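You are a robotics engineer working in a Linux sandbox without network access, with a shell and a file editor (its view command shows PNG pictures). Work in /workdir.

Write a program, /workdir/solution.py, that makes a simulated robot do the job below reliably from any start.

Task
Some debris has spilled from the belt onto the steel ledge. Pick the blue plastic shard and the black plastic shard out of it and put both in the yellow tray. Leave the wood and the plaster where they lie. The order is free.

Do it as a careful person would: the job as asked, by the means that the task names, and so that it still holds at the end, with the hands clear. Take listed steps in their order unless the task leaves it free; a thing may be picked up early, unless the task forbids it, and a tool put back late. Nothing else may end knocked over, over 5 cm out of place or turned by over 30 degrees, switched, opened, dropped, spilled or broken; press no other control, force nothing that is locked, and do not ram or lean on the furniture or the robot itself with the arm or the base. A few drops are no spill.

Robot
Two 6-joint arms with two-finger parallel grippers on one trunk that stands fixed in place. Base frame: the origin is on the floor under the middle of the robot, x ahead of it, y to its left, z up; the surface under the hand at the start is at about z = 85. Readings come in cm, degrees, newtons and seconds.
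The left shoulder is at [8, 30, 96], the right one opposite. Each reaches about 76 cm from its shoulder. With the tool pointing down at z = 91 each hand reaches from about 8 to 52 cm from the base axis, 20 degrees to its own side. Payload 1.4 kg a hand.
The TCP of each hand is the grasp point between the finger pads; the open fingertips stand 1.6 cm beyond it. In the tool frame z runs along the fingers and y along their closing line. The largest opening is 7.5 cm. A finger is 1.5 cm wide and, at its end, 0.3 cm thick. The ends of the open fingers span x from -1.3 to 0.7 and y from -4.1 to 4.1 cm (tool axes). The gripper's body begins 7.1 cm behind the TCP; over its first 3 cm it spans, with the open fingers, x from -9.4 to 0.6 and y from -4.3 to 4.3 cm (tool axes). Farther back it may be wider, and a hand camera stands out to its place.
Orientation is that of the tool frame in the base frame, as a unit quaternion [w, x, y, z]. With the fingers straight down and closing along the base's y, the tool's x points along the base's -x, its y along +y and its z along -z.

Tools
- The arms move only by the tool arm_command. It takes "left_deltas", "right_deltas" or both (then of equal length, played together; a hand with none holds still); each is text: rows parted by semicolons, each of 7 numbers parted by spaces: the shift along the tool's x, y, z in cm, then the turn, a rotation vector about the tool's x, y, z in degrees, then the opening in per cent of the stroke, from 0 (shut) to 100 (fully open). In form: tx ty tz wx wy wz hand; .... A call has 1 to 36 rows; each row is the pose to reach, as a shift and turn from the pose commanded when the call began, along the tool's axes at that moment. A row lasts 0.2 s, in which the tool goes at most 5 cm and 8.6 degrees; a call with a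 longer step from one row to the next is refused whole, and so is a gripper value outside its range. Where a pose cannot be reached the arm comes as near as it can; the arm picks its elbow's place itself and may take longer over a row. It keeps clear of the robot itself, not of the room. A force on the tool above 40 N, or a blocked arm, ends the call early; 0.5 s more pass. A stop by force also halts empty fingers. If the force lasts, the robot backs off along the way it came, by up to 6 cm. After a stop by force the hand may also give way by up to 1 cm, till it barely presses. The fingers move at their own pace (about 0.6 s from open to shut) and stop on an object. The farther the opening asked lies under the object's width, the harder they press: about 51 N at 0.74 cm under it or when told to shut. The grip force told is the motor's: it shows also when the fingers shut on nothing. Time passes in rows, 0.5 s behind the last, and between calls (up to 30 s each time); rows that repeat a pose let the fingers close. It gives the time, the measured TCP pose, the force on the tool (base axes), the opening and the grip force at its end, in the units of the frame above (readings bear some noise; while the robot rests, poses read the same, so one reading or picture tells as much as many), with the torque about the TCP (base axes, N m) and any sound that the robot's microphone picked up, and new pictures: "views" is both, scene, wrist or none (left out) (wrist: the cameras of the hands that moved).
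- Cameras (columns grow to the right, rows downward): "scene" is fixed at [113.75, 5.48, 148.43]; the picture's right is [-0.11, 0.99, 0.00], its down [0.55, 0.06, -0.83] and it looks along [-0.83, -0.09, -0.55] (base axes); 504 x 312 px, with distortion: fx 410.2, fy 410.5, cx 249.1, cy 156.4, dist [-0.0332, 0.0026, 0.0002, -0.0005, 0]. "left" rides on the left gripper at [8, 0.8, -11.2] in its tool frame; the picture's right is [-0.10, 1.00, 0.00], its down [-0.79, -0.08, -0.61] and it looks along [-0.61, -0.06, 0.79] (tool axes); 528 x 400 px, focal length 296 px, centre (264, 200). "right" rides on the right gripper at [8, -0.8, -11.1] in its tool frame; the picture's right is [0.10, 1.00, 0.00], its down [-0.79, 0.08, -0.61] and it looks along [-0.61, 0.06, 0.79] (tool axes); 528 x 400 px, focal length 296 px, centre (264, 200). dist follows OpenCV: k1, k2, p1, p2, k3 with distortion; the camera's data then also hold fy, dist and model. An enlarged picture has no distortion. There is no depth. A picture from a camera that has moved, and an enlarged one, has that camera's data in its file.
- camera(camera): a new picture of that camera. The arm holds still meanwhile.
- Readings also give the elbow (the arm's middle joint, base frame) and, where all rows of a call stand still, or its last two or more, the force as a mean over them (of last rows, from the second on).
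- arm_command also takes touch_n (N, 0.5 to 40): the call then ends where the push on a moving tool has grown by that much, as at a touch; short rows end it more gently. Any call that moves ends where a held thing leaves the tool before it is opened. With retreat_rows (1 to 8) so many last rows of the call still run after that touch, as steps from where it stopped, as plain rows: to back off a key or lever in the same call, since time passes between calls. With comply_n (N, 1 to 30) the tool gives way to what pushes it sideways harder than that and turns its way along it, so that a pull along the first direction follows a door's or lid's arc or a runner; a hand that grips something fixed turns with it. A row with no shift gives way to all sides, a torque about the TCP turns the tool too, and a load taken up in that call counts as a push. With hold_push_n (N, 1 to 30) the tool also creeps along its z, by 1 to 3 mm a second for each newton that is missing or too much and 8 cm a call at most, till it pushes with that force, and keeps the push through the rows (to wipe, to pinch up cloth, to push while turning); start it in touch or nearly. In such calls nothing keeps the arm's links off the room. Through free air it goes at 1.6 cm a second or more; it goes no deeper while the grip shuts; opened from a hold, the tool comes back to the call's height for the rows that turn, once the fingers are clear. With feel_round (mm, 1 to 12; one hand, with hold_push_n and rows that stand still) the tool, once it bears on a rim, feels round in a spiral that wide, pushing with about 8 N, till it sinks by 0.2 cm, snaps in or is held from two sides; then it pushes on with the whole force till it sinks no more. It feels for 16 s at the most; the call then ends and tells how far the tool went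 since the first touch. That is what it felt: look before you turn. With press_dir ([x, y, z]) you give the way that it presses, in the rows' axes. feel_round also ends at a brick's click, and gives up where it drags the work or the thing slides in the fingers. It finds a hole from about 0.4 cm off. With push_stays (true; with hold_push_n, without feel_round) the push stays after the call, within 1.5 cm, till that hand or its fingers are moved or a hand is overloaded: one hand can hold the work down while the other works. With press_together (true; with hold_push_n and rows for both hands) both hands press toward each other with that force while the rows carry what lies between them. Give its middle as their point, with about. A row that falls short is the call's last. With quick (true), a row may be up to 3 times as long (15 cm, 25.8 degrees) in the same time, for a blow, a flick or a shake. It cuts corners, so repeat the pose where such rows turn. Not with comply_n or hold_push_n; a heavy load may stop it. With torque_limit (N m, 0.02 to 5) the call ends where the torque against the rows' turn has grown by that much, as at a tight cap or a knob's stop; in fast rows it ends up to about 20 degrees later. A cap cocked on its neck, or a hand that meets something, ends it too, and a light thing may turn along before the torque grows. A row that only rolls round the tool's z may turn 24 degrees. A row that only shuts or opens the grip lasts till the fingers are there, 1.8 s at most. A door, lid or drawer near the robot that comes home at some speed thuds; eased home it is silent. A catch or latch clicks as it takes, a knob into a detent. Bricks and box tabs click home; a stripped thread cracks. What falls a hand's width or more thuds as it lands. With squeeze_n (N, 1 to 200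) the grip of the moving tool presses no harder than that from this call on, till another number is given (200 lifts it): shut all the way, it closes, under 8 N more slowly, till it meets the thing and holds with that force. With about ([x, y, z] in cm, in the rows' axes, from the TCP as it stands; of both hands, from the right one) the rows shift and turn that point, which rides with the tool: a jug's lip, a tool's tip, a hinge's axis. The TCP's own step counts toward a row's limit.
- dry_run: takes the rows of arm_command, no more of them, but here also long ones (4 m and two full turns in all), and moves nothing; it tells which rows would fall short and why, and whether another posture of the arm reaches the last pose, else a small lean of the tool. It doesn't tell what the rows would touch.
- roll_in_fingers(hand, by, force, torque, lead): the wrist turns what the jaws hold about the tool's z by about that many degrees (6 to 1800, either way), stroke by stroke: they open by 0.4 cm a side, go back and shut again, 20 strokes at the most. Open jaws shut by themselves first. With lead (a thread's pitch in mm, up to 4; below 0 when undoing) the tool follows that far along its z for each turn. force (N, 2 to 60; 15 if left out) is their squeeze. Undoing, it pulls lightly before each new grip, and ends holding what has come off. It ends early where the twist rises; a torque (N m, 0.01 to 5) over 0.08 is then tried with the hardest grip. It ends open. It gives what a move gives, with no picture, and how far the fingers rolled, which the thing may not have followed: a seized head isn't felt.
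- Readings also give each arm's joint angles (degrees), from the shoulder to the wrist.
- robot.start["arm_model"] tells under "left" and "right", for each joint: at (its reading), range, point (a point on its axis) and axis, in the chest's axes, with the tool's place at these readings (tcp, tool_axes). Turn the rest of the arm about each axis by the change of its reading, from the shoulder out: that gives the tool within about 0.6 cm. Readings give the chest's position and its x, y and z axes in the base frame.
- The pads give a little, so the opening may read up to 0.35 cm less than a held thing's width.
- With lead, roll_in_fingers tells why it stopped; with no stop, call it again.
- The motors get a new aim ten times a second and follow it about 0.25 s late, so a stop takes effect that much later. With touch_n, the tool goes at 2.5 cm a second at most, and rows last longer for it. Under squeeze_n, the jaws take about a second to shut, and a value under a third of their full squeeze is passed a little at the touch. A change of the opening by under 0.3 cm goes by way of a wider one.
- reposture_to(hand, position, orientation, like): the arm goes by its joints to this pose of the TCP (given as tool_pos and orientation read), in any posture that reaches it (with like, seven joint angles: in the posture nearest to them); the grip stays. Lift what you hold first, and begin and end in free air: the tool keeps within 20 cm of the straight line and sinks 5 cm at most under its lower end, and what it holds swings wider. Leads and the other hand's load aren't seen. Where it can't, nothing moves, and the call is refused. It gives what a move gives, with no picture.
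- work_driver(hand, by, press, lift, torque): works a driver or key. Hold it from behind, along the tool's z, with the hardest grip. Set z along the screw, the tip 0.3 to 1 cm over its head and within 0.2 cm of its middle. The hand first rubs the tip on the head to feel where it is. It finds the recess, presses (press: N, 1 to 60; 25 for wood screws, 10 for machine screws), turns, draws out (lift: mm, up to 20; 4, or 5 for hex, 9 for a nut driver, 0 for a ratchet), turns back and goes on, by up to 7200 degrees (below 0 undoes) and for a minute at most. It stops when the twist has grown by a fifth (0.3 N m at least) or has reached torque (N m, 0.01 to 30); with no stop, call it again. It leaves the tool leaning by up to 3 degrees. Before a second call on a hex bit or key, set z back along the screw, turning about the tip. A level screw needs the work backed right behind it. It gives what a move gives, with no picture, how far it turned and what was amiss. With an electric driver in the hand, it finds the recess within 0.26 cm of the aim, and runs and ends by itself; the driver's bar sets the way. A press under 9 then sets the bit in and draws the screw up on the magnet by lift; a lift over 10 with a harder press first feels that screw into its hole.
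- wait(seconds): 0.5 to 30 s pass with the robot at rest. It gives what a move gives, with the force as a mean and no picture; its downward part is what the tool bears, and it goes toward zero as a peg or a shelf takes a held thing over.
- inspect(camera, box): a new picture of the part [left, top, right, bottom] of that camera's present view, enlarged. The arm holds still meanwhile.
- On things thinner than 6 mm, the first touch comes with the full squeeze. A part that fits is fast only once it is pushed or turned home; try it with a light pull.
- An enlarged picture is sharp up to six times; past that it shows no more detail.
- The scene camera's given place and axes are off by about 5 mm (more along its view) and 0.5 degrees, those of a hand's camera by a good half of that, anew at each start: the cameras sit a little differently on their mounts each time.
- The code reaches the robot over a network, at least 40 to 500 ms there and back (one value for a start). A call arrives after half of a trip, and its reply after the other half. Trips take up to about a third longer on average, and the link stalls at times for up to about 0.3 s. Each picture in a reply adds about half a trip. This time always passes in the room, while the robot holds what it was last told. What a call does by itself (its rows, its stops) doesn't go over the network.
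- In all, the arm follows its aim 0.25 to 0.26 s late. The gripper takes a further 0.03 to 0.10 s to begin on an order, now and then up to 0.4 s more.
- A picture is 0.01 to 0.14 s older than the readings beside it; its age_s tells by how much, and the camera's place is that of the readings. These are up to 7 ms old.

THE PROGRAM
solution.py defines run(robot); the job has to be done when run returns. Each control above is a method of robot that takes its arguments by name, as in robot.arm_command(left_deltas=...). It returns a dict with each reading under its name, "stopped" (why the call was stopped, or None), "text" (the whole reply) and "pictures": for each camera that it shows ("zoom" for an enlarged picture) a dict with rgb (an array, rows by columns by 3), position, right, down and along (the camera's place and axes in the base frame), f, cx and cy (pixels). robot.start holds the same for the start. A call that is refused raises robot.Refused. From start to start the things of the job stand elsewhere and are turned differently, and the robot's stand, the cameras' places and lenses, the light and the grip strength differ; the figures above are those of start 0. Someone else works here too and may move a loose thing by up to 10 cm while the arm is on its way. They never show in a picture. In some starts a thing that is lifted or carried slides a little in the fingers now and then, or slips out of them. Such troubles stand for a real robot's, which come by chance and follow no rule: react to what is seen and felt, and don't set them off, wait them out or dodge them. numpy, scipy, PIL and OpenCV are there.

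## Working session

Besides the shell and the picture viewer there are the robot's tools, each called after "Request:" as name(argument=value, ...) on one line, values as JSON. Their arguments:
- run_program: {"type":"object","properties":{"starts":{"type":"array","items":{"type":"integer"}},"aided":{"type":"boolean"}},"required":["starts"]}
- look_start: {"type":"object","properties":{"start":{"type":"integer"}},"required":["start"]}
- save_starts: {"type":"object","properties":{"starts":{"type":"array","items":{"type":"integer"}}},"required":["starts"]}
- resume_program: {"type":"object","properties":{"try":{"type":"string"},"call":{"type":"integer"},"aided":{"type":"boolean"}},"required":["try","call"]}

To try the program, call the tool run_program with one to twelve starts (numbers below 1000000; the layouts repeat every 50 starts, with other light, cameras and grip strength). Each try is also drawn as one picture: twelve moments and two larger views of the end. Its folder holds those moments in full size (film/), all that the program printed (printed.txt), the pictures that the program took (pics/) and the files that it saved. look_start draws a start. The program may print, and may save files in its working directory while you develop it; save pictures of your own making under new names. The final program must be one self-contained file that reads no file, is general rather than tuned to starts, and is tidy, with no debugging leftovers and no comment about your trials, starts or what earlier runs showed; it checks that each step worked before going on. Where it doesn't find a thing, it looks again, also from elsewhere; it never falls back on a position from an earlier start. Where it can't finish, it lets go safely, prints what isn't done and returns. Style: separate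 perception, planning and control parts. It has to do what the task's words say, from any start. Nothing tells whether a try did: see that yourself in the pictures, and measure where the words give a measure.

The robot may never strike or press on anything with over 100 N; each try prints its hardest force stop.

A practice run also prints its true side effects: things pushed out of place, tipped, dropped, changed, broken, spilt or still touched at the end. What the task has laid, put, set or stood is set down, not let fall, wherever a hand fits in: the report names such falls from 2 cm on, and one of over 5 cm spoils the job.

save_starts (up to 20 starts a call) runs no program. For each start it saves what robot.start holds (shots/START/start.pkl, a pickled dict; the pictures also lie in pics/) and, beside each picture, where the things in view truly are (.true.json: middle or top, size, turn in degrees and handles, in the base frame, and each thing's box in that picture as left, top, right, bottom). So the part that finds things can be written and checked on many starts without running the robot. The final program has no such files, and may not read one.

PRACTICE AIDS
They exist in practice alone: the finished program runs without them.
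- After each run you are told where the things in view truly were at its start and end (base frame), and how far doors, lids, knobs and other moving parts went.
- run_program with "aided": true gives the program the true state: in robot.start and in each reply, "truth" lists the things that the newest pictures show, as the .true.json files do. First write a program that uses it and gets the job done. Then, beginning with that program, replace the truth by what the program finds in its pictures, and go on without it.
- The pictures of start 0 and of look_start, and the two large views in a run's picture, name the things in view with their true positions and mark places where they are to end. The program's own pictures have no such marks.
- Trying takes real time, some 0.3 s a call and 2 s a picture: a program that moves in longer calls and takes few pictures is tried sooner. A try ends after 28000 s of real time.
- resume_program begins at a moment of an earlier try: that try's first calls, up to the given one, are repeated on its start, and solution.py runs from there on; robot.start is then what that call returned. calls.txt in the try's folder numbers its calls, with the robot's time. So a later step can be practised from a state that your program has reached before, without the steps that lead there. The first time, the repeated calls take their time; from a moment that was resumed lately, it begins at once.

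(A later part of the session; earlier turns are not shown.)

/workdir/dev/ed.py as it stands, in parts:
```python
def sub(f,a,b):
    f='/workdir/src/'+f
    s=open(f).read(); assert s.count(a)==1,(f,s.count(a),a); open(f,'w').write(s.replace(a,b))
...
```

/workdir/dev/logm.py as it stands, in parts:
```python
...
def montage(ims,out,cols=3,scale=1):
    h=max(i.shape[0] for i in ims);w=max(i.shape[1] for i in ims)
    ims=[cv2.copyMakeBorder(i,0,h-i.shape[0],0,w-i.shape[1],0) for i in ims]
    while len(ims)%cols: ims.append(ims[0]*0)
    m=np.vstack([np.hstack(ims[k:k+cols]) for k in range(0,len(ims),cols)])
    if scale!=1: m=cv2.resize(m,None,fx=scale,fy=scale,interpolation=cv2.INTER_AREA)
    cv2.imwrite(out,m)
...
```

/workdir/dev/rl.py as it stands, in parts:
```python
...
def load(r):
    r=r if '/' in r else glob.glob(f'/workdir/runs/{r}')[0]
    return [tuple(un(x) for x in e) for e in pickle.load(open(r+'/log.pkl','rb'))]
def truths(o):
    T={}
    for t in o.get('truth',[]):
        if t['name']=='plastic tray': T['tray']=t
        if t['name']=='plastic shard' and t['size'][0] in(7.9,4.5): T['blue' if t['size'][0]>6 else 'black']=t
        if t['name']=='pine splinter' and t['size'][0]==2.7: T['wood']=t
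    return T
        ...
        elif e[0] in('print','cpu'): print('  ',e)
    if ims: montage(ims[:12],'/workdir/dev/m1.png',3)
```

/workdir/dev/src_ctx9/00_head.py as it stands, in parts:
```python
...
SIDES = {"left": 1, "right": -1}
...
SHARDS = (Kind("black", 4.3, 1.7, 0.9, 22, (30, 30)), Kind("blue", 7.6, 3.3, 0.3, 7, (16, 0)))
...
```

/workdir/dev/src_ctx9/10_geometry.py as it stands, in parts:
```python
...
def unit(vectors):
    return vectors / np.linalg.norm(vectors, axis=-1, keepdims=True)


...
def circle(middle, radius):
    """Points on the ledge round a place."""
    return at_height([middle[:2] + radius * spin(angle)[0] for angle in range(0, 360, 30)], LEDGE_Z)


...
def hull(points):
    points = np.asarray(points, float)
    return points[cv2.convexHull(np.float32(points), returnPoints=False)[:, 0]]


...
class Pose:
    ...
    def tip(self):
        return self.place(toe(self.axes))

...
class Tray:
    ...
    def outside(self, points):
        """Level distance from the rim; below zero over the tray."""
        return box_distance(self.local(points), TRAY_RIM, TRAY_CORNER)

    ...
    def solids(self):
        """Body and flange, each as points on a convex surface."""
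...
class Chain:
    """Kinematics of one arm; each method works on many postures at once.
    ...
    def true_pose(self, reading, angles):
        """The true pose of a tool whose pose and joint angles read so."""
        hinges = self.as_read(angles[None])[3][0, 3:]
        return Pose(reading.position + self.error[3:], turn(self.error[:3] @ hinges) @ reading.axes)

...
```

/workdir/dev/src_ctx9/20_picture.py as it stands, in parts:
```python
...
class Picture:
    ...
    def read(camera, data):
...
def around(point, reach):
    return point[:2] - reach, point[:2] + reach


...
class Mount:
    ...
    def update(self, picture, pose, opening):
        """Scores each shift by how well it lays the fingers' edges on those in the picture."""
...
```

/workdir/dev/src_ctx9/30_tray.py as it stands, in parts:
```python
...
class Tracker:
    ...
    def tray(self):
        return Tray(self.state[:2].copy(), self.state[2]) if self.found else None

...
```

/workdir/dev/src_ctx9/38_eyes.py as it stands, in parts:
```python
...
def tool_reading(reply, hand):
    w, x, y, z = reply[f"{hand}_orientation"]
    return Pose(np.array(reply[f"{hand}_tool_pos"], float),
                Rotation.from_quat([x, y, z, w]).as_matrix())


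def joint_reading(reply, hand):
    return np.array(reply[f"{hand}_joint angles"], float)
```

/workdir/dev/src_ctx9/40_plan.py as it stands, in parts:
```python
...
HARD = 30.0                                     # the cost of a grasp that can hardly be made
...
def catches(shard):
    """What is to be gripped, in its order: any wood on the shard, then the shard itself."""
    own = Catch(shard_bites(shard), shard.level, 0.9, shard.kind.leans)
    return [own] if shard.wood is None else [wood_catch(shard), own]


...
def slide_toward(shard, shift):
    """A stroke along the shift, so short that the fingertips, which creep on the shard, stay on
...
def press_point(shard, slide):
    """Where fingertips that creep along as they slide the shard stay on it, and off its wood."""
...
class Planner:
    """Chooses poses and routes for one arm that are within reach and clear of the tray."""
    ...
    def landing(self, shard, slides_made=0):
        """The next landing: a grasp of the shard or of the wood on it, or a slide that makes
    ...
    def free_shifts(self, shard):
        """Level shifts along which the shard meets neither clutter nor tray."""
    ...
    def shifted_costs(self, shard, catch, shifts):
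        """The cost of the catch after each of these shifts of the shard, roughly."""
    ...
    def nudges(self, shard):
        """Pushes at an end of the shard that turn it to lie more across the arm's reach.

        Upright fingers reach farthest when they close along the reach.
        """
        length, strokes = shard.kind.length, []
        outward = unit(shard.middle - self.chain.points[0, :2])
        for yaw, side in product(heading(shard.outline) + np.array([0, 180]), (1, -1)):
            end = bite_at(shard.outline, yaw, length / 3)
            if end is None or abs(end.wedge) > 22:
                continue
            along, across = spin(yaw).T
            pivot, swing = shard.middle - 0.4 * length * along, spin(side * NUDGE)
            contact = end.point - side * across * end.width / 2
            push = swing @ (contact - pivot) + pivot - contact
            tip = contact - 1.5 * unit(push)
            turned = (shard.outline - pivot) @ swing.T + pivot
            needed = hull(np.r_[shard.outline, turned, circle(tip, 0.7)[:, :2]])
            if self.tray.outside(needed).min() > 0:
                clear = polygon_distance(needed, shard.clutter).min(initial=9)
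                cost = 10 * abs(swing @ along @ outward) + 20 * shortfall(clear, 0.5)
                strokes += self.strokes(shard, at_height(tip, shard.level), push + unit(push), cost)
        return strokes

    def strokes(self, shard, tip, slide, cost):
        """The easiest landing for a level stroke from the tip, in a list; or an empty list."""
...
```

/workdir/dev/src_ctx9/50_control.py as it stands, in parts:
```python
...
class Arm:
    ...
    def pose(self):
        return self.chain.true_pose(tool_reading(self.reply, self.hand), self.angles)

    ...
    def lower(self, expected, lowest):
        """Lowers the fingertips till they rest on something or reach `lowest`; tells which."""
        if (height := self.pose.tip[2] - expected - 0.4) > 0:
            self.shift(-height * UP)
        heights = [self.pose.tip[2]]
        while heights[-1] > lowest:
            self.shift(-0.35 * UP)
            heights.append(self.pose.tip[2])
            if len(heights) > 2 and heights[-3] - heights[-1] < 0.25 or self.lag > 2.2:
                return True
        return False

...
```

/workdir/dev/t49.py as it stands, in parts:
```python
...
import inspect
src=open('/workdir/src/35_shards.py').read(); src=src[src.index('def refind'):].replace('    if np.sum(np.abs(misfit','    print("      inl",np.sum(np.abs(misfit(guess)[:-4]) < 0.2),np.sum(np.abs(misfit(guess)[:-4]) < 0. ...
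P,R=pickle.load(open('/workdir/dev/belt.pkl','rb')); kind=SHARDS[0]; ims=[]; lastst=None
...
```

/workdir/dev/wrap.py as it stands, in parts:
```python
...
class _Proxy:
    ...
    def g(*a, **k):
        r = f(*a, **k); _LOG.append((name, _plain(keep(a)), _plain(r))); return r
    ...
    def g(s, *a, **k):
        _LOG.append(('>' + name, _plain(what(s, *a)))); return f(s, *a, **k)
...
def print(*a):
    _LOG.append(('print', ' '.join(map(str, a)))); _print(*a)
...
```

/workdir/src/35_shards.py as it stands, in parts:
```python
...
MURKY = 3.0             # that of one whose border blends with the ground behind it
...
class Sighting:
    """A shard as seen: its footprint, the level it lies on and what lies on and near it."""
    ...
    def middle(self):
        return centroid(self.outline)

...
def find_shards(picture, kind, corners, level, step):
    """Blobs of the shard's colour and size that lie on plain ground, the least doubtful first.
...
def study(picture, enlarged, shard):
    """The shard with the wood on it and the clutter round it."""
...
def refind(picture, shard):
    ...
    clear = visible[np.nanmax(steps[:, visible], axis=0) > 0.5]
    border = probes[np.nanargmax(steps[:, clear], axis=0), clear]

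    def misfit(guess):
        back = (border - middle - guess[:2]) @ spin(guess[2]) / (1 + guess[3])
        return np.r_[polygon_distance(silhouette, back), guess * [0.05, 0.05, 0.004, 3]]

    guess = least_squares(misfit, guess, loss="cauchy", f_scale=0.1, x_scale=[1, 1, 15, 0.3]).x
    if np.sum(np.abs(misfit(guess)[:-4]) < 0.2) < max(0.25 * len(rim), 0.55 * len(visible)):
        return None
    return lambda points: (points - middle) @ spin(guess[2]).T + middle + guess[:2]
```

```bash
cd /workdir; python3 dev/t45.py 032_start35 | cut -c1-230 | head -12; python3 dev/rl.py 032_start35 17 45 | cut -c1-200; cat src/30_tray.py
```

```text
19 study cam [ 46.5 -27.4 102.3] corr(right,down,along) [-4.3 -2.3  2.3] shift [-0.56  0.57 -0.63] joints [3.9, 50.5, 0.0, 36.9, 66.6, 91.6, 0.5] 0.028 True
21 refind cam [ 54.1 -29.   92.9] corr(right,down,along) [-3.9 -2.2  2.2] shift [-0.28  0.47 -0.85] joints [2.1, 69.1, 0.0, 21.2, 54.9, 91.4, -1.3] 0.034 False
24 study cam [ 44.7 -27.8 102.8] corr(right,down,along) [-4.2 -2.6  2.1] shift [-1.    0.61 -0.82] joints [3.7, 46.8, 0.0, 42.3, 66.4, 91.8, 0.1] 0.021 True
27 study cam [ 46.8 -27.7 101.8] corr(right,down,along) [-4.3 -2.2  2. ] shift [-0.74  0.64 -0.52] joints [3.5, 53.9, 0.0, 32.1, 69.0, 91.4, 0.1] 0.046 True
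29 refind cam [ 53.8 -34.6  93.9] corr(right,down,along) [-2.7 -2.3  0.7] shift [-1.27  0.39 -0.36] joints [-0.9, 67.9, 0.0, 21.2, 60.4, 70.8, -27.3] 0.032 True
31 refind cam [ 54.4 -34.8  93. ] corr(right,down,along) [-2.7 -2.4  0.6] shift [-1.21  0.38 -0.38] joints [-0.9, 60.5, 0.0, 37.5, 47.9, 70.6, -28.3] 0.053 True
38 refind cam [ 54.2 -34.2  91.3] corr(right,down,along) [-2.8 -2.4  0.7] shift [-1.22  0.38 -0.39] joints [-0.3, 60.1, 0.0, 42.3, 43.9, 71.5, -27.3] 0.048 False
42 study cam [ 46.1 -27.9 103. ] corr(right,down,along) [-4.3 -2.4  2.4] shift [-0.81  0.45 -0.43] joints [3.7, 51.0, 0.0, 34.9, 68.5, 91.9, -0.2] 0.054 True
44 refind cam [ 50.5 -32.7  94. ] corr(right,down,along) [-2.6 -2.6  1.2] shift [-0.28  0.67  0.06] joints [-0.5, 48.1, 0.0, 60.0, 37.1, 80.5, -14.8] 0.034 False
119 study cam [ 47.  -28.2 101.9] corr(right,down,along) [-4.2 -2.7  2.4] shift [-0.66  0.54 -0.31] joints [3.1, 50.8, 0.0, 37.6, 64.3, 90.9, -0.7] 0.047 True
121 refind cam [ 50.3 -32.9  93.7] corr(right,down,along) [-2.8 -2.4  1.3] shift [-0.33  0.52  0.08] joints [-0.5, 48.1, 0.0, 60.9, 36.8, 80.3, -15.3] 0.052 False
124 study cam [ 47.3 -28.2 101.2] corr(right,down,along) [-4.1 -2.6  2. ] shift [-0.64  0.6  -0.25] joints [3.1, 51.7, 0.0, 38.1, 63.6, 91.3, -0.7] 0.031 True
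17 57s play<follow<go r tip [ 59.5  -26.46  95.33] lag [-0.18 -0.06  0.5 ] [ 0.2 -0.   0.4] w 0.51 F 4.6    blue[55.5, 22.1, 85.1]-140 tray[46.9, -6.0, 88.7]-92 black[64.8, -26.9, 85.4]98
18 58s play<rest<look_from r tip [ 59.47 -26.47  95.2 ] lag [-0.22 -0.06  0.37] [0.2 0.1 0.4] w 0.51 F 0.9   
   study black (array([ 65.51, -26.83]), array([5.1, 2.1]), 5.2, False)
   GRASP [ 68.06 -28.28  85.  ] y-0p40 op 0.5 SLIDE[-3.5  0.2] cost 34.2 state [47.1 -5.8 88.3 -0.1  1.3 -4.7  0.2 -0.3  0.4 -3.9 -0.1  2.9  0.1  0.2  0.4]
20 77s play<follow<go r tip [ 67.07 -28.03  87.45] lag [-0.98  0.26 -1.04] [-0.1  2.8 -0.2] w 0.51 F -0.3   
21 78s play<rest<track r tip [ 67.83 -28.01  88.12] lag [-0.22  0.27 -0.38] [-0.1  0.8 -0.3] w 0.51 F 0.0   
   refind None
   ('print', 'black shard: it is no longer where it was')
22 82s play<follow<go r tip [ 57.78 -27.03  95.44] lag [-0.22 -0.2  -1.46] [-0.1  1.6  0.1] w 0.51 F -5.4   
23 82s play<rest<look_from r tip [ 57.85 -27.    95.5 ] lag [-0.15 -0.17 -1.4 ] [-0.1  1.6  0.1] w 0.51 F -4.6   
   study black (array([ 64.83, -26.81]), array([4.6, 2. ]), 4.7, False)
   ('print', 'black shard: there is no way to get at it')
25 100s play<follow<go r tip [ 59.32 -26.77  94.38] lag [-0.18  0.04 -0.45] [-0.2  0.7 -0.2] w 0.51 F 1.3   
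26 100s play<rest<look_from r tip [ 59.31 -26.8   94.27] lag [-0.2   0.01 -0.56] [-0.1  0.8 -0.2] w 0.51 F -2.2   
   study black (array([ 65.71, -26.75]), array([4.7, 2.1]), 4.8, False)
   GRASP [ 66.18 -26.75  85.9 ] y30p40 op 0.5 SLIDE[-4.7 -0. ] cost 26.2 state [47.4 -5.8 88.3 -0.2  1.3 -4.6  0.3 -0.3  0.4 -4.2  0.1  3.   0.1  0.3  0.5]
28 115s play<follow<go r tip [ 65.89 -26.72  89.08] lag [-0.28  0.03 -0.32] [-0.2  1.1 -0.3] w 0.51 F 1.2   
29 116s play<rest<track r tip [ 65.97 -26.73  88.92] lag [-0.19  0.02 -0.48] [-0.2  0.9 -0.4] w 0.51 F 0.0   
   refind (array([-0.37, -0.01]), 4.9)
30 119s play<glide<hop r tip [ 65.84 -26.94  88.45] lag [-0.16 -0.21  0.54] [-0.3 -0.6  0.3] w 0.51 F -2.8    black[64.9, -26.9, 85.4]98
31 120s play<rest<track r tip [ 65.97 -26.94  88.66] lag [-0.02 -0.2   0.75] [-0.3 -0.9  0.3] w 0.51 F -1.5   
   refind (array([-0.52,  0.28]), -5.5)
32 123s play<glide<hop r tip [ 64.85 -26.55  87.67] lag [-0.47 -0.27 -0.22] [-0.2  0.5  0.1] w 0.51 F -2.5   
33 126s play<glide<hop r tip [ 65.46 -26.5   87.91] lag [-0.3  -0.29  0.01] [0.1 0.5 0.2] w 0.51 F -1.5   
34 129s play<glide<hop r tip [ 65.47 -26.52  87.59] lag [-0.13 -0.33 -0.31] [-0.1  0.4  0.2] w 0.51 F -1.2   
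35 131s play<glide<shift r tip [ 65.6  -26.44  86.98] lag [ 0.   -0.24  0.37] [-0.1 -0.3  0.3] w 0.51 F 1.4   
36 132s play<glide<shift r tip [ 65.66 -26.44  86.83] lag [ 0.07 -0.25  0.57] [-0.2 -0.4  0.3] w 0.51 F 1.7   
37 133s play<glide<shift r tip [ 65.79 -26.46  86.78] lag [ 0.19 -0.27  0.87] [-0.2 -0.6  0.4] w 0.51 F 2.0   
38 134s play<rest<track r tip [ 65.79 -26.45  86.77] lag [ 0.19 -0.26  0.86] [-0.2 -0.6  0.4] w 0.51 F 2.1   
   refind None
   ('print', 'black shard: it is no longer where it was')
39 136s play<glide<shift r tip [ 65.51 -26.35  89.86] lag [-0.09 -0.16 -0.91] [-0.2  0.8  0.3] w 0.51 F 1.5   
40 139s play<follow<go r tip [ 58.26 -26.96  95.72] lag [ 0.05 -0.21 -1.18] [-0.1  1.1  0.3] w 0.51 F -4.1   
41 140s play<rest<look_from r tip [ 58.27 -26.95  95.73] lag [ 0.06 -0.2  -1.17] [-0.1  1.1  0.3] w 0.51 F -4.2   
   study black (array([ 65.72, -27.01]), array([5.4, 2.1]), 5.5, True)
   GRASP [ 63.33 -28.69  85.  ] y15p40 op 0.5 SLIDE[3.5 0.5] cost 35.9 state [47.4 -5.7 88.2 -0.2  1.3 -4.6  0.3 -0.3  0.4 -4.   0.1  3.1 -0.1  0.3  0.6]
43 164s play<follow<go r tip [ 63.38 -28.55  88.84] lag [0.06 0.14 0.34] [-0.3 -0.2 -0.6] w 0.51 F 1.3   
44 165s play<rest<track r tip [ 63.37 -28.55  88.83] lag [0.05 0.14 0.33] [-0.3 -0.2 -0.6] w 0.51 F 1.4   
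   refind None
   ('print', 'black shard: it is no longer where it was')
45 170s play<follow<go r tip [ 32.89 -41.93 101.22] lag [ 0.06  0.07 -0.07] [ 0.2 -0.2 -0. ] w 0.51 F -1.0    wood[53.7, 21.1, 85.5]-147
def tray_border(picture):
    """Pixels along the tray's own outline, or None if the picture shows too little of it."""
    def plausible(border):
        middle = picture.on_level(border.mean(axis=0), LEDGE_Z + TRAY_HEIGHT / 2)
        return (area(border) > 300 and np.all(middle > WORK_AREA[0] - 15)
                and np.all(middle < WORK_AREA[1] + 15))

    borders = [b for b in contours(opened(is_yellow(picture.smooth()), 2)) if plausible(b)]
    if not borders or area(borders[0]) < (8 * picture.focal / picture_range(picture)) ** 2:
        return None
    border = np.concatenate([b for b in borders if area(b) > 0.15 * area(borders[0])])
    outermost = polygon_distance(hull(border), border) > -2
    border = border[outermost & in_the_open(border, ~picture.hidden)]
    if len(border) < 40:
        return None
    return border[np.linspace(0, len(border) - 1, min(len(border), 70)).astype(int)].astype(float)


def picture_range(picture):
    """A generous guess of the camera's distance from the things on the ledge."""
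    return max(50.0, np.linalg.norm(at_height(WORK_AREA.mean(axis=0), LEDGE_Z) - picture.position))


def tray_misfit(solids, picture, border):
    """By how many pixels the border's points lie outside the tray's outline."""
    distances = [np.full(len(border), 300.0)]
    for solid in solids:
        ahead = solid[picture.depth(solid) > 1]
        if len(ahead) > 2:
            distances.append(polygon_distance(hull(picture.project(ahead)), border))
    return np.min(distances, axis=0) + 1.0      # the border's pixels lie just within the yellow


class Tracker:
    """Estimates the tray's pose together with the pose errors of the three cameras.

    The state holds the tray's x, y and yaw, and six numbers a camera. Each picture may also be
    a little off by itself.
    """
    SLOTS = {"scene": slice(3, 9), "left": slice(9, 15), "right": slice(15, 21)}
    UNKNOWN_TRAY = [30.0, 30.0, 90.0]
    SCENE_SPREAD, SCENE_WOBBLE = np.repeat([0.5, 0.7], 3), np.repeat([0.03, 0.05], 3)
    HAND_SPREAD, HAND_WOBBLE = np.repeat([3.5, 0.5], 3), np.repeat([0.7, 0.4], 3)

    def __init__(self):
        self.found = False
        self.state = np.zeros(21)
        self.wobble = {camera: np.zeros(6) for camera in self.SLOTS}
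        self.spread = np.diag(np.r_[self.UNKNOWN_TRAY, self.SCENE_SPREAD,
                                    self.HAND_SPREAD, self.HAND_SPREAD] ** 2)

    @property
    def tray(self):
        return Tray(self.state[:2].copy(), self.state[2]) if self.found else None

    def error(self, camera):
        """The camera's pose error at the place of its newest picture."""
        return self.state[self.SLOTS[camera]] + self.wobble[camera]

    def update(self, pictures):
        """Takes in pictures of one moment."""
        self.wobble.update((picture.camera, np.zeros(6)) for picture in pictures)
        sightings = [(p, b) for p in pictures if (b := tray_border(p)) is not None]
        if not sightings:
            return
        fits = [self.fit(sightings, self.state, self.spread)] if self.found else []
        if not fits or fits[0][1] < 0.75:
            loose = self.spread.copy()
            loose[:3] = loose[:, :3] = 0
            loose[:3, :3] = np.diag(self.UNKNOWN_TRAY) ** 2
            for guess in self.guesses(sightings):
                cost, *rest = self.fit(sightings, np.r_[guess, self.state[3:]], loose)
                fits.append((cost + 15, *rest))         # the tray is seldom moved
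        _, agreement, state, spread = min(fits, key=lambda fit: fit[0])
        if agreement > 0.55:
            self.found, self.state, self.spread = True, state[:21], spread[:21, :21]
            self.wobble.update(zip((p.camera for p, _ in sightings), state[21:].reshape(-1, 6)))

    def guesses(self, sightings):
        """The likeliest tray poses, by the outline's fit over a coarse set of them."""
        views = [(p.corrected(self.error(p.camera)), b) for p, b in sightings]
        picture, border = max(views, key=lambda view: view[0].camera == "scene")
        middle = centroid(hull(picture.on_level(border, LEDGE_Z + TRAY_HEIGHT / 2)))
        poses = [np.r_[middle + [x, y], yaw] for x in (-6, 0, 6) for y in (-6, 0, 6)
                 for yaw in range(0, 180, 20)]

        def misfit(pose):
            solids = Tray(pose[:2], pose[2]).solids()
            return sum(np.abs(tray_misfit(solids, p, b)).mean() * picture_range(p)
                       for p, b in views)

        best = sorted(poses, key=misfit)[:2]
        return best + [best[0] + [0, 0, 90]] + ([self.state[:3]] if self.found else [])

    def fit(self, sightings, prior, spread):
        """Robust Gauss-Newton. Gives cost, share of fitting points, new state and its spread."""
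        size = len(prior)
        wobble = [self.SCENE_WOBBLE if p.camera == "scene" else self.HAND_WOBBLE
                  for p, _ in sightings]
        belief = np.diag(np.r_[np.zeros(size), np.concatenate(wobble) ** -2.0])
        belief[:size, :size] = np.linalg.inv(spread)
        prior = np.r_[prior, np.zeros(6 * len(sightings))]
        state = prior.copy()
        for tolerance in (60, 40, 25, 15, 10, 6, 4, 2.5, 1.5, 1.5, 1.5):
            normal, slope = belief.copy(), belief @ (state - prior)
            cost, shares = (state - prior) @ slope, []
            solids = [Tray(pose[:2], pose[2]).solids()
                      for pose in state[:3] + np.r_[np.zeros((1, 3)), 0.01 * np.eye(3)]]
            for k, (picture, border) in enumerate(sightings):
                shared, own = self.SLOTS[picture.camera], slice(size + 6 * k, size + 6 * k + 6)
                error = state[shared] + state[own]
                view = picture.corrected(error)
                misfit = tray_misfit(solids[0], view, border)
                gain = np.zeros((len(state), len(border)))
                gain[:3] = [(tray_misfit(s, view, border) - misfit) / 0.01 for s in solids[1:]]
                gain[shared] = gain[own] = [
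                    (tray_misfit(solids[0], picture.corrected(error + step), border) - misfit)
                    / 0.01 for step in 0.01 * np.eye(6)]
                weight = 1 / (tolerance ** 2 + misfit ** 2)
                normal += gain @ (gain * weight).T
                slope += gain @ (weight * misfit)
                cost += np.log1p(np.minimum(np.abs(misfit) / tolerance, 10) ** 2).sum()
                shares.append(np.mean(np.abs(misfit) < 2.5))
            state = state - np.linalg.solve(normal, slope)
        return cost, np.mean(shares), state, np.linalg.inv(normal)
```

```bash
cd /workdir; cat dev/wrap.py | head -70; cat > dev/t50.py <<'EOF'
# lag and height at the end of each touch_down
__name__='y'; exec(open('/workdir/dev/rl.py').read())
import os
rows=[]
for r in sorted(glob.glob('/workdir/runs/03[02]_*')+glob.glob('/workdir/runs/02[89]_*')):
    if not os.path.exists(r+'/log.pkl'): continue
    L=load(r); ch={h:Chain(L[0][3],h) for h in SIDES}; last=None; g=None
    for e in L:
        if e[0]=='>play': h,aim,err=e[1]
        if e[0]=='>home_in': g=e[1][2]
        if e[0]=='call' and e[4] and 'left_width' in e[3]:
            o=e[3]; ch[h].error=err; rd=tool_reading(o,h); P=ch[h].true_pose(rd,joint_reading(o,h)[ch[h].live])
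            if 'touch_down' in e[1] or 'lower' in e[1]: last=(os.path.basename(r),e[4],P.tip.round(1),round(P.tip[2]-g.pose.tip[2],2),round(rd.tip[2]-aim.tip[2],2),o[h+'_force'][2],'set_down' in e[1])
            elif last: rows.append(last); last=None
pickle.dump(rows,open('/workdir/dev/lags.pkl','wb'))
for sd in (False,True):
    a=np.array([(r[3],r[4],r[5]) for r in rows if r[6]==sd]); 
    if len(a): print(sd,len(a)); print(np.percentile(a,[0,5,25,50,75,95,100],axis=0).round(2))
for r in rows:
    if not r[6] and (r[4]<0.8 or abs(r[3])>0.7): print(r)
EOF
timeout 560 python3 dev/t50.py
```

```text
# ---- development logging (not part of the final program)
import pickle as _pickle, time as _time, traceback as _tb
_LOG = []
def _plain(v):
    if hasattr(v, '__dataclass_fields__'): return {'_c': type(v).__name__, **{k: _plain(getattr(v, k)) for k in v.__dataclass_fields__}}
    if isinstance(v, (list, tuple)): return [_plain(x) for x in v]
    if callable(v): return np.array([v(np.array(p, float)) for p in ((0, 0), (1, 0))])
    return v
class _Proxy:
    def __init__(s, r): s._r = r; s.start = r.start; s.Refused = r.Refused; s.n = 0; _LOG.append(('call', 'start', {}, dict(r.start), 0))
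    def __getattr__(s, n):
        import inspect
        def f(**k):
            o = getattr(s._r, n)(**k); s.n += 1
            where = '<'.join(fr.function for fr in inspect.stack(0)[2:6] if fr.function not in ('g', 'run'))
            _LOG.append(('call', where, k, dict(o), s.n)); return o
        return f
def _spy(name, keep=lambda a: a):
    f = globals()[name]
    def g(*a, **k):
        r = f(*a, **k); _LOG.append((name, _plain(keep(a)), _plain(r))); return r
    globals()[name] = g
for _n in ('refind', 'study', 'find_bare_wood'): _spy(_n)
_spy('best_supported')
def _spym(cls, name, what):
    f = getattr(cls, name)
    def g(s, *a, **k):
        _LOG.append(('>' + name, _plain(what(s, *a)))); return f(s, *a, **k)
    setattr(cls, name, g)
_spym(Job, 'home_in', lambda s, arm, shard, grasp: [arm.hand, shard, grasp, s.eyes.tracker.state.copy()])
_spym(Arm, 'hop', lambda s, t, r: [t, s.pose])
_spym(Arm, 'play', lambda s, aims: [s.hand, aims[-1], s.chain.error.copy()])
_spym(Arm, 'grip', lambda s, *a: [s.pose])
_run = run
_print = print
def print(*a):
    _LOG.append(('print', ' '.join(map(str, a)))); _print(*a)
_f0 = Job.free_hands
def _fh(s):
    s.bad = getattr(s, 'bad', 0) + 1; _f0(s)
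    if s.bad > 5: raise RuntimeError('dev: too many setbacks')
Job.free_hands = _fh
def run(robot):
    t = _time.process_time()
    try: _run(_Proxy(robot))
    except Exception: print(_tb.format_exc())
    _LOG.append(('cpu', _time.process_time() - t))
    _pickle.dump(_LOG, open('log.pkl', 'wb'))
```

```bash
cd /workdir; cat > dev/t50.py <<'EOF'
# lag and height at the end of each touch_down
__name__='y'; exec(open('/workdir/dev/rl.py').read())
import os
rows=[]
for r in sorted(glob.glob('/workdir/runs/03[02]_*')+glob.glob('/workdir/runs/02[89]_*')):
    if not os.path.exists(r+'/log.pkl'): continue
    L=load(r); ch={h:Chain(L[0][3],h) for h in SIDES}; last=None; g=None
    for e in L:
        if e[0]=='>play': h,aim,err=e[1]
        if e[0]=='>home_in': g=e[1][2]
        if e[0]=='call' and e[4] and 'left_width' in e[3]:
            o=e[3]; ch[h].error=err; rd=tool_reading(o,h); P=ch[h].true_pose(rd,joint_reading(o,h)[ch[h].live])
            if 'shift' in e[1] and g is not None: last=(os.path.basename(r),e[4],P.tip.round(1),round(P.tip[2]-g.pose.tip[2],2),round(rd.tip[2]-aim.tip[2],2),o[h+'_force'][2])
            else:
                if last and 'track' in e[1]: rows.append(last)
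                last=None
a=np.array([r[3:] for r in rows]); print(len(a)); print(np.percentile(a,[0,5,25,50,75,95,100],axis=0).round(2))
for r in rows:
    if r[4]<0.9 or abs(r[3])>0.7: print(r)
EOF
timeout 560 python3 dev/t50.py
```

```text
176
[[-0.37 -0.39  0.1 ]
 [-0.22 -0.26  1.12]
 [ 0.07  0.17  2.3 ]
 [ 0.2   0.55  3.4 ]
 [ 0.31  1.13  4.53]
 [ 0.74  1.54  6.  ]
 [ 1.19  1.84  8.9 ]]
('028_start125', 28, array([ 67.8, -18.9,  86.2]), 0.34, 0.51, 1.8)
('028_start125', 34, array([ 66.7, -18.8,  86.2]), 0.32, -0.15, 0.3)
('028_start125', 49, array([ 64.9, -18.4,  86.2]), 0.34, 0.87, 3.2)
('028_start125', 56, array([ 64.2, -18.5,  86.3]), 0.39, 0.09, 2.0)
('028_start125', 102, array([66.6, 31.3, 85.4]), 0.12, 0.81, 1.8)
('028_start125', 132, array([61.8, 31.1, 85.6]), 0.26, 0.04, 2.3)
('028_start125', 139, array([62.4, 30.9, 85.5]), 0.25, 0.54, 3.1)
('028_start125', 155, array([60.8, 30.3, 85.3]), 0.02, 0.22, 2.1)
('028_start125', 171, array([57.8, 31. , 85.3]), -0.02, -0.03, 2.6)
('028_start125', 187, array([57.4, 30.3, 85.1]), -0.18, 0.07, 2.4)
('028_start125', 223, array([57. , 34.2, 85.1]), 0.1, 0.21, 2.3)
('028_start22', 28, array([ 52.4, -23.4,  85.1]), 0.06, 0.71, 5.3)
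('028_start25', 27, array([ 65.6, -19.7,  86.1]), 0.19, 0.29, 1.4)
('028_start25', 34, array([ 65. , -19.8,  86. ]), 0.14, 0.19, 1.9)
('028_start25', 50, array([ 63.2, -19.1,  85.2]), 0.16, 0.06, 3.4)
('028_start25', 82, array([66.7, 30.4, 85.4]), 0.09, -0.34, 0.1)
('028_start25', 88, array([66.2, 30.3, 85.3]), 0.03, -0.09, 1.8)
('028_start25', 105, array([63.1, 29. , 85.5]), 0.18, -0.14, 1.4)
('028_start25', 124, array([60.8, 29.5, 85.4]), 0.12, 0.51, 4.2)
('028_start25', 131, array([60.4, 29.6, 85.4]), 0.1, 0.64, 3.6)
('028_start25', 149, array([57.1, 29.5, 85.3]), -0.02, 0.21, 2.9)
('028_start25', 167, array([56.6, 27.3, 85. ]), -0.28, 0.48, 3.5)
('028_start25', 189, array([52.6, 31.7, 84.9]), -0.13, 0.1, 2.9)
('028_start25', 206, array([50.7, 27.7, 84.7]), -0.27, 0.38, 3.4)
('028_start25', 221, array([56.9, 23.1, 85.2]), -0.15, -0.14, 2.7)
('028_start25', 237, array([54.5, 24.6, 85. ]), -0.01, -0.09, 2.9)
('028_start28', 30, array([ 57.2, -10.4,  85.9]), 0.95, 1.59, 3.1)
('028_start28', 35, array([ 57. , -10.4,  85.8]), 0.85, 0.2, 4.9)
('028_start28', 40, array([ 57. , -10.4,  85.6]), 0.58, 0.04, 5.6)
('028_start28', 45, array([ 56.8, -10.5,  85.1]), 0.12, -0.16, 4.3)
('028_start28', 80, array([59., -9., 85.]), -0.03, 0.27, 4.5)
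('028_start28', 115, array([65.5, 35.9, 85.5]), 0.24, 0.37, 1.2)
('028_start28', 121, array([64.7, 36.1, 85.5]), 0.24, 0.21, 0.5)
('028_start28', 138, array([62.1, 37.1, 85.6]), 0.33, 0.22, 2.8)
('028_start28', 145, array([61.6, 37.3, 85.6]), 0.29, 0.5, 3.9)
('028_start28', 161, array([59.1, 37.8, 85.5]), 0.23, -0.24, 1.6)
('028_start28', 201, array([53.9, 38.6, 85.6]), 0.26, 0.3, 3.4)
('028_start28', 220, array([54. , 40.3, 85.2]), 0.21, -0.17, 2.3)
('028_start75', 35, array([ 66.7, -19.5,  86.1]), 0.22, 0.47, 2.8)
('028_start75', 65, array([ 63.9, -19. ,  86.2]), 0.31, 0.43, 2.0)
('028_start75', 121, array([65.6, 31.5, 85.5]), 0.17, 0.17, 0.1)
('028_start75', 126, array([66.6, 31.4, 86. ]), 0.73, 0.96, 1.6)
('028_start75', 133, array([65.2, 31.7, 86.2]), 0.94, 0.89, 1.9)
('028_start75', 147, array([68.3, 31.2, 85.7]), 0.4, 0.16, 1.8)
('028_start75', 154, array([67.3, 30.8, 85.6]), 0.34, 0.04, 1.3)
('028_start75', 179, array([64.1, 30.4, 85.5]), 0.17, 0.81, 2.5)
('028_start75', 208, array([62.6, 29. , 85.5]), 0.24, 0.81, 2.8)
('028_start75', 224, array([60.4, 29.1, 85.4]), 0.1, 0.63, 4.8)
('028_start75', 274, array([56.5, 28.1, 85.1]), -0.18, 0.4, 3.0)
('028_start75', 310, array([50.3, 28.6, 84.7]), -0.3, 0.78, 3.3)
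('028_start78', 64, array([65. , 36. , 85.9]), 0.58, 0.14, 2.6)
('028_start78', 70, array([64. , 36.7, 85.8]), 0.52, 0.44, 3.5)
('028_start78', 86, array([61.8, 37.3, 85.8]), 0.47, -0.28, 2.3)
('028_start78', 92, array([61. , 37.8, 85.7]), 0.43, -0.32, 2.2)
('028_start78', 108, array([58.8, 37.9, 85.5]), 0.21, 0.03, 2.8)
('028_start78', 114, array([58.4, 38.1, 85.5]), 0.24, -0.09, 2.3)
('028_start78', 129, array([57. , 38.4, 85.7]), 0.37, -0.11, 2.3)
('028_start78', 135, array([56.5, 38.6, 85.7]), 0.35, -0.14, 2.6)
('028_start78', 151, array([53.3, 38.3, 85.8]), 0.45, 0.42, 5.2)
('028_start78', 170, array([53.8, 40.2, 85.3]), 0.27, -0.13, 0.8)
('029_start128', 67, array([65.9, 35.3, 85.8]), 0.54, 0.0, 0.5)
('029_start128', 74, array([65. , 36.1, 85.8]), 0.49, 0.23, 3.9)
('029_start128', 98, array([62. , 37.3, 85.4]), 0.15, 0.8, 3.6)
('029_start128', 114, array([58.8, 38.1, 85.6]), 0.28, 0.26, 3.9)
('029_start128', 121, array([58.4, 38.1, 85.6]), 0.26, 0.57, 4.7)
('029_start128', 160, array([53.2, 38.6, 85.5]), 0.22, 0.25, 2.2)
('029_start128', 180, array([53.9, 39.9, 85.2]), 0.18, 0.16, 3.2)
('029_start28', 75, array([65.4, 35.8, 85.5]), 0.23, 0.4, 2.4)
('029_start28', 82, array([64.8, 36. , 85.5]), 0.22, 0.33, 2.7)
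('029_start28', 97, array([62.1, 36.7, 85.6]), 0.31, -0.3, 1.8)
('029_start28', 102, array([61.7, 37.2, 85.6]), 0.29, -0.26, 3.1)
('029_start28', 117, array([59.6, 37.4, 85.6]), 0.32, -0.01, 3.3)
('029_start28', 148, array([54.6, 38.3, 85.6]), 0.34, 0.14, 4.0)
('029_start28', 169, array([54.5, 39.7, 85.2]), 0.19, -0.01, 2.7)
('029_start62', 27, array([ 59.7, -35. ,  85.2]), 0.23, -0.26, 3.3)
('029_start62', 32, array([ 59.5, -35.5,  85.2]), 0.24, -0.35, 1.7)
('029_start62', 100, array([54. , 23.5, 85.2]), -0.07, 0.28, 3.9)
('029_start62', 124, array([56.1, 23.7, 84.8]), -0.16, -0.06, 2.9)
('029_start68', 31, array([ 68.1, -25.8,  86.2]), 0.28, -0.16, 1.6)
('029_start68', 37, array([ 67.2, -26.4,  86.2]), 0.27, -0.39, 0.9)
('029_start68', 52, array([ 66.7, -26.2,  86.1]), 0.24, 0.67, 1.7)
('029_start68', 58, array([ 65.9, -26.7,  86.2]), 0.26, -0.11, 0.9)
('029_start68', 63, array([ 66.4, -26.5,  86.1]), 0.24, 0.45, 1.7)
('029_start68', 81, array([ 63.9, -27.2,  86.3]), 0.43, 0.84, 3.2)
('029_start68', 87, array([ 63. , -27.7,  86.3]), 0.41, 0.27, 2.0)
('029_start68', 103, array([ 62.8, -27.3,  86. ]), 0.1, 0.43, 2.5)
('029_start68', 122, array([49.3, 17.4, 86.4]), 1.09, 1.47, 5.1)
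('029_start68', 127, array([48.8, 16.8, 86.5]), 1.19, 1.14, 3.3)
('029_start68', 134, array([49.2, 16.7, 86.4]), 1.14, 1.4, 5.1)
('029_start68', 173, array([51.1, 21.4, 85.7]), 0.75, 1.84, 8.9)
('029_start68', 179, array([50.5, 21. , 85.8]), 0.83, 0.41, 4.0)
('029_start68', 225, array([ 57. , -28.8,  85.2]), 0.24, 0.06, 3.4)
('032_start135', 129, array([51.9, 21.4, 85.2]), -0.05, 0.74, 5.0)
('032_start136', 28, array([ 59.1, -32.4,  85.8]), -0.13, 0.5, 3.1)
('032_start136', 44, array([ 57. , -31.7,  84.8]), -0.22, 0.1, 3.2)
('032_start136', 131, array([54.2, 28. , 85.3]), -0.04, 0.37, 4.4)
('032_start35', 37, array([ 65.8, -26.5,  86.8]), 0.88, 0.87, 2.0)
('032_start35', 78, array([52.7, 21.9, 85.7]), 0.38, 0.45, 4.9)
('032_start35', 97, array([53.7, 22. , 85.3]), 0.34, 0.37, 4.4)
('032_start36', 30, array([ 58.8, -32. ,  85.6]), -0.3, 0.33, 3.9)
('032_start36', 49, array([ 57. , -31.7,  84.6]), -0.37, 0.53, 3.9)
('032_start36', 80, array([61.7, 29.9, 85.6]), 0.35, 0.67, 3.7)
('032_start36', 119, array([57. , 29.7, 85.4]), 0.09, -0.32, 3.9)
('032_start36', 136, array([54.9, 27.3, 85.4]), 0.1, 0.37, 2.6)
('032_start36', 157, array([56.7, 30.7, 84.9]), -0.11, 0.17, 2.6)
('032_start85', 129, array([52.1, 21.6, 85.3]), -0.0, 0.54, 3.4)
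('032_start85', 241, array([ 61.8, -26. ,  85.6]), 0.62, -0.39, 1.2)
('032_start86', 30, array([ 58.9, -32. ,  85.8]), -0.14, 0.73, 5.1)
('032_start86', 48, array([ 55.7, -31.6,  84.7]), -0.35, 0.81, 3.4)
('032_start86', 84, array([61.3, 29.7, 85.8]), 0.53, 0.18, 0.9)
('032_start86', 90, array([61.9, 29.9, 85.8]), 0.53, 0.15, 2.6)
('032_start86', 106, array([58.5, 30.2, 85.5]), 0.22, 0.88, 4.1)
('032_start86', 113, array([57.8, 30.3, 85.5]), 0.23, 0.72, 2.2)
('032_start86', 129, array([56.1, 29.9, 85.4]), 0.13, 0.89, 6.0)
('032_start86', 167, array([54.5, 28.6, 85.1]), 0.09, 0.24, 4.2)
```

```bash
cd /workdir; cat > /tmp/e2.py <<'EOF'
exec(open('/workdir/dev/ed.py').read())
sub('35_shards.py','''    if np.sum(np.abs(misfit(guess)[:-4]) < 0.2) < max(0.25 * len(rim), 0.55 * len(visible)):
''','''    share = 0.45 if shard.doubt > MURKY else 0.55
    if np.sum(np.abs(misfit(guess)[:-4]) < 0.2) < max(0.25 * len(rim), share * len(visible)):
''')
sub('40_plan.py','''            if self.tray.outside(needed).min() > 0:
''','''            if self.tray.outside(needed).min() > 0 and unit(push) @ outward < 0.7:
''')
sub('40_plan.py','''        Upright fingers reach farthest when they close along the reach.
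''','''        Upright fingers reach farthest when they close along the reach. None pushes it away.
''')
sub('50_control.py','''            if len(heights) > 2 and heights[-3] - heights[-1] < 0.25 or self.lag > 2.2:
''','''            span = 3 if heights[-1] < expected + 0.5 else 5     # friction stalls them too
            if len(heights) >= span and heights[-span] - heights[-1] < 0.25 or self.lag > 2.2:
''')
EOF
python3 /tmp/e2.py; grep -n '.\{101,\}' src/*.py
cat > dev/t51.py <<'EOF'
# plans for the belt studies
__name__='y'; exec(open('/workdir/dev/rl.py').read())
for r in ('032_start35','032_start85','032_start135'):
    L=load(r); ch={h:Chain(L[0][3],h) for h in SIDES}; T={}
    for e in L:
        if e[0]=='>play': h,aim,err=e[1]
        if e[0]=='call': T.update(truths(e[3])); n=e[4]
        if e[0]=='study' and e[2].kind.colour=='black' and e[2].middle[0]>63:
            a,b,s0=e[1]; F=find_shards(a,s0.kind,around(s0.middle,15),85,.05)
            if not F: print(r,n,'miss'); continue
            sh=study(a,b,F[0]); ch[h].error=err; t=time.time()
            g=Planner(ch[h],Tray(np.array(T['tray']['centre'][:2]),T['tray']['yaw']),[]).landing(sh)
            print(r,n,sh.middle.round(1),round(sh.doubt,1),None if g is None else (g.pose.tip.round(2),f"y{np.degrees(np.arctan2(-g.pose.axes[0,1],g.pose.axes[1,1])):.0f}p{np.degrees(np.arcsin(-g.pose.axes[2,0])):.0f}",g.slide,g.on_top,round(g.cost,1)),round(time.time()-t,1))
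EOF
python3 dev/t51.py
```

```text
032_start35 19 [ 65.5 -26.8] 5.6 (array([ 65.98, -26.82,  85.9 ]), 'y30p40', array([-4.7, -0. ]), True, 23.3) 11.2
032_start35 24 [ 64.8 -26.8] 4.6 (array([ 65.3, -26.8,  85.9]), 'y30p40', array([-4.7, -0. ]), True, 21.9) 8.9
032_start35 27 [ 65.7 -26.9] 5.5 None 9.5
032_start35 42 [ 65.5 -26.6] 5.8 None 11.5
032_start35 119 [ 65.7 -27. ] 5.8 (array([ 66.21, -26.98,  85.9 ]), 'y30p40', array([-4.7, -0. ]), True, 21.7) 6.7
032_start35 124 [ 65.8 -26.9] 5.7 (array([ 66.24, -26.92,  85.9 ]), 'y30p40', array([-4.7, -0. ]), True, 22.6) 7.1
032_start85 19 [ 65.5 -26.2] 5.5 (array([ 67.9 , -27.84,  85.  ]), 'y15p40', array([-3.4753595,  0.4112011]), False, 31.1) 11.7
032_start85 207 [ 67.1 -26.3] 5.2 None 8.3
032_start135 33 [ 65.2 -26.8] 4.6 (array([ 65.67, -26.8 ,  85.9 ]), 'y30p40', array([-4.7, -0. ]), True, 22.1) 6.4
```

```bash
cd /workdir; cat > dev/t52.py <<'EOF'
__name__='y'; exec(open('/workdir/dev/rl.py').read())
import os
f='/workdir/dev/beltplan.pkl'
if not os.path.exists(f):
    S=[]
    for r in ('032_start35','032_start85','032_start135'):
        L=load(r); ch={h:Chain(L[0][3],h) for h in SIDES}; T={}
        for e in L:
            if e[0]=='>play': h,aim,err=e[1]
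            if e[0]=='call': T.update(truths(e[3])); n=e[4]
            if e[0]=='study' and e[2].kind.colour=='black' and e[2].middle[0]>63:
                a,b,s0=e[1]; F=find_shards(a,s0.kind,around(s0.middle,15),85,.05)
                sh=study(a,b,F[0]); d=dict(vars(sh)); d.pop('kind')
                S.append((r,n,d,{k:v for k,v in L[0][3].items() if k!='pictures'},h,err,T['tray']))
    pickle.dump(S,open(f,'wb'))
ims=[]
for r,n,d,st,h,err,t in pickle.load(open(f,'rb')):
    sh=Sighting(SHARDS[0],**d); c=Chain(st,h); c.error=err; pl=Planner(c,Tray(np.array(t['centre'][:2]),t['yaw']),[])
    beyond = sh.clutter[:, 0] > sh.outline[:, 0].min() - 1
    s2=replace(sh,clutter=sh.clutter[~beyond]); shifts=pl.free_shifts(s2); cs=pl.shifted_costs(s2,catches(s2)[0],shifts)
    print(r,n,len(pl.free_shifts(sh)),len(shifts),[(shifts[k].round(1).tolist(),round(cs[k],1)) for k in np.argsort(cs)[:4]], min(s[0] for s in shifts))
    for k in np.argsort(cs)[:2]:
        sl=slide_toward(s2,shifts[k]); print('    ',sl.round(1),press_point(s2,sl).round(1),[round(x.cost,1) for x in pl.strokes(s2,press_point(s2,sl),sl,0)])
    im=np.full((400,528,3),255,np.uint8); to=lambda p:np.int32((p-sh.middle)*15+[264,200])
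    for q in to(sh.clutter): cv2.circle(im,q,1,(255,0,255))
    cv2.polylines(im,[to(sh.outline)],True,(0,150,0),1); cv2.polylines(im,[to(hull(pl.tray.solids()[1][:,:2]))],True,(0,200,200),1)
    for s,cst in zip(shifts,cs): cv2.circle(im,to(sh.middle+s),3,(0,0,255) if cst>=HARD else (255,0,0),-1)
    cv2.putText(im,f'{r} {n}',(5,20),0,.6,(0,0,0),1); ims.append(im)
montage(ims,'/workdir/dev/m1.png',3)
EOF
python3 dev/t52.py
```

```text
032_start35 19 13 105 [([-13.0, -0.0], 14.3), ([1.5, -0.0], 30.0), ([4.5, -0.0], 30.0), ([3.0, -0.0], 30.0)] -13.0
     [-4.7 -0. ] [ 66.  -26.8  85.9] [0.1]
     [ 3. -0.] [ 65.2 -26.8  85.9] []
032_start35 24 21 99 [([-13.0, -0.0], 12.8), ([1.5, -0.0], 30.0), ([4.5, -0.0], 30.0), ([3.0, -0.0], 30.0)] -13.0
     [-4.7 -0. ] [ 65.3 -26.8  85.9] [0.1]
     [ 3. -0.] [ 64.5 -26.8  85.9] [0.7]
032_start35 27 13 106 [([1.5, -0.0], 30.0), ([3.0, -0.0], 30.0), ([4.5, -0.0], 30.0), ([6.0, -0.0], 30.0)] -13.0
     [ 3. -0.] [ 65.4 -26.9  85.9] []
     [ 4.5 -0. ] [ 65.3 -26.9  85.9] []
032_start35 42 9 106 [([1.5, -0.0], 30.0), ([3.0, -0.0], 30.0), ([4.5, -0.0], 30.0), ([6.0, -0.0], 30.0)] -13.0
     [ 3. -0.] [ 65.2 -26.6  85.9] []
     [ 4.5 -0. ] [ 65.1 -26.6  85.9] []
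032_start35 119 11 106 [([-13.0, -0.0], 12.6), ([1.5, -0.0], 30.0), ([4.5, -0.0], 30.0), ([3.0, -0.0], 30.0)] -13.0
     [-4.7 -0. ] [ 66.2 -27.   85.9] [0.1]
     [ 3. -0.] [ 65.4 -27.   85.9] [1.2]
032_start35 124 13 106 [([-13.0, -0.0], 13.5), ([1.5, -0.0], 30.0), ([4.5, -0.0], 30.0), ([3.0, -0.0], 30.0)] -13.0
     [-4.7 -0. ] [ 66.2 -26.9  85.9] [0.1]
     [ 3. -0.] [ 65.5 -26.9  85.9] [1.5]
032_start85 19 28 105 [([1.5, -0.0], 30.0), ([3.0, -0.0], 30.0), ([4.5, -0.0], 30.0), ([6.0, -0.0], 30.0)] -13.0
     [ 3. -0.] [ 65.2 -26.2  85.9] [2.0]
     [ 4.5 -0. ] [ 65.1 -26.2  85.9] []
032_start85 207 0 109 [([1.5, -0.0], 30.0), ([3.0, -0.0], 30.0), ([4.5, -0.0], 30.0), ([6.0, -0.0], 30.0)] -13.0
     [ 3. -0.] [ 66.8 -26.3  85.9] []
     [ 4.5 -0. ] [ 66.6 -26.3  85.9] []
032_start135 33 9 105 [([-13.0, -0.0], 13.0), ([1.5, -0.0], 30.0), ([4.5, -0.0], 30.0), ([3.0, -0.0], 30.0)] -13.0
     [-4.7 -0. ] [ 65.7 -26.8  85.9] [0.1]
     [ 3. -0.] [ 64.9 -26.8  85.9] [0.5]
```

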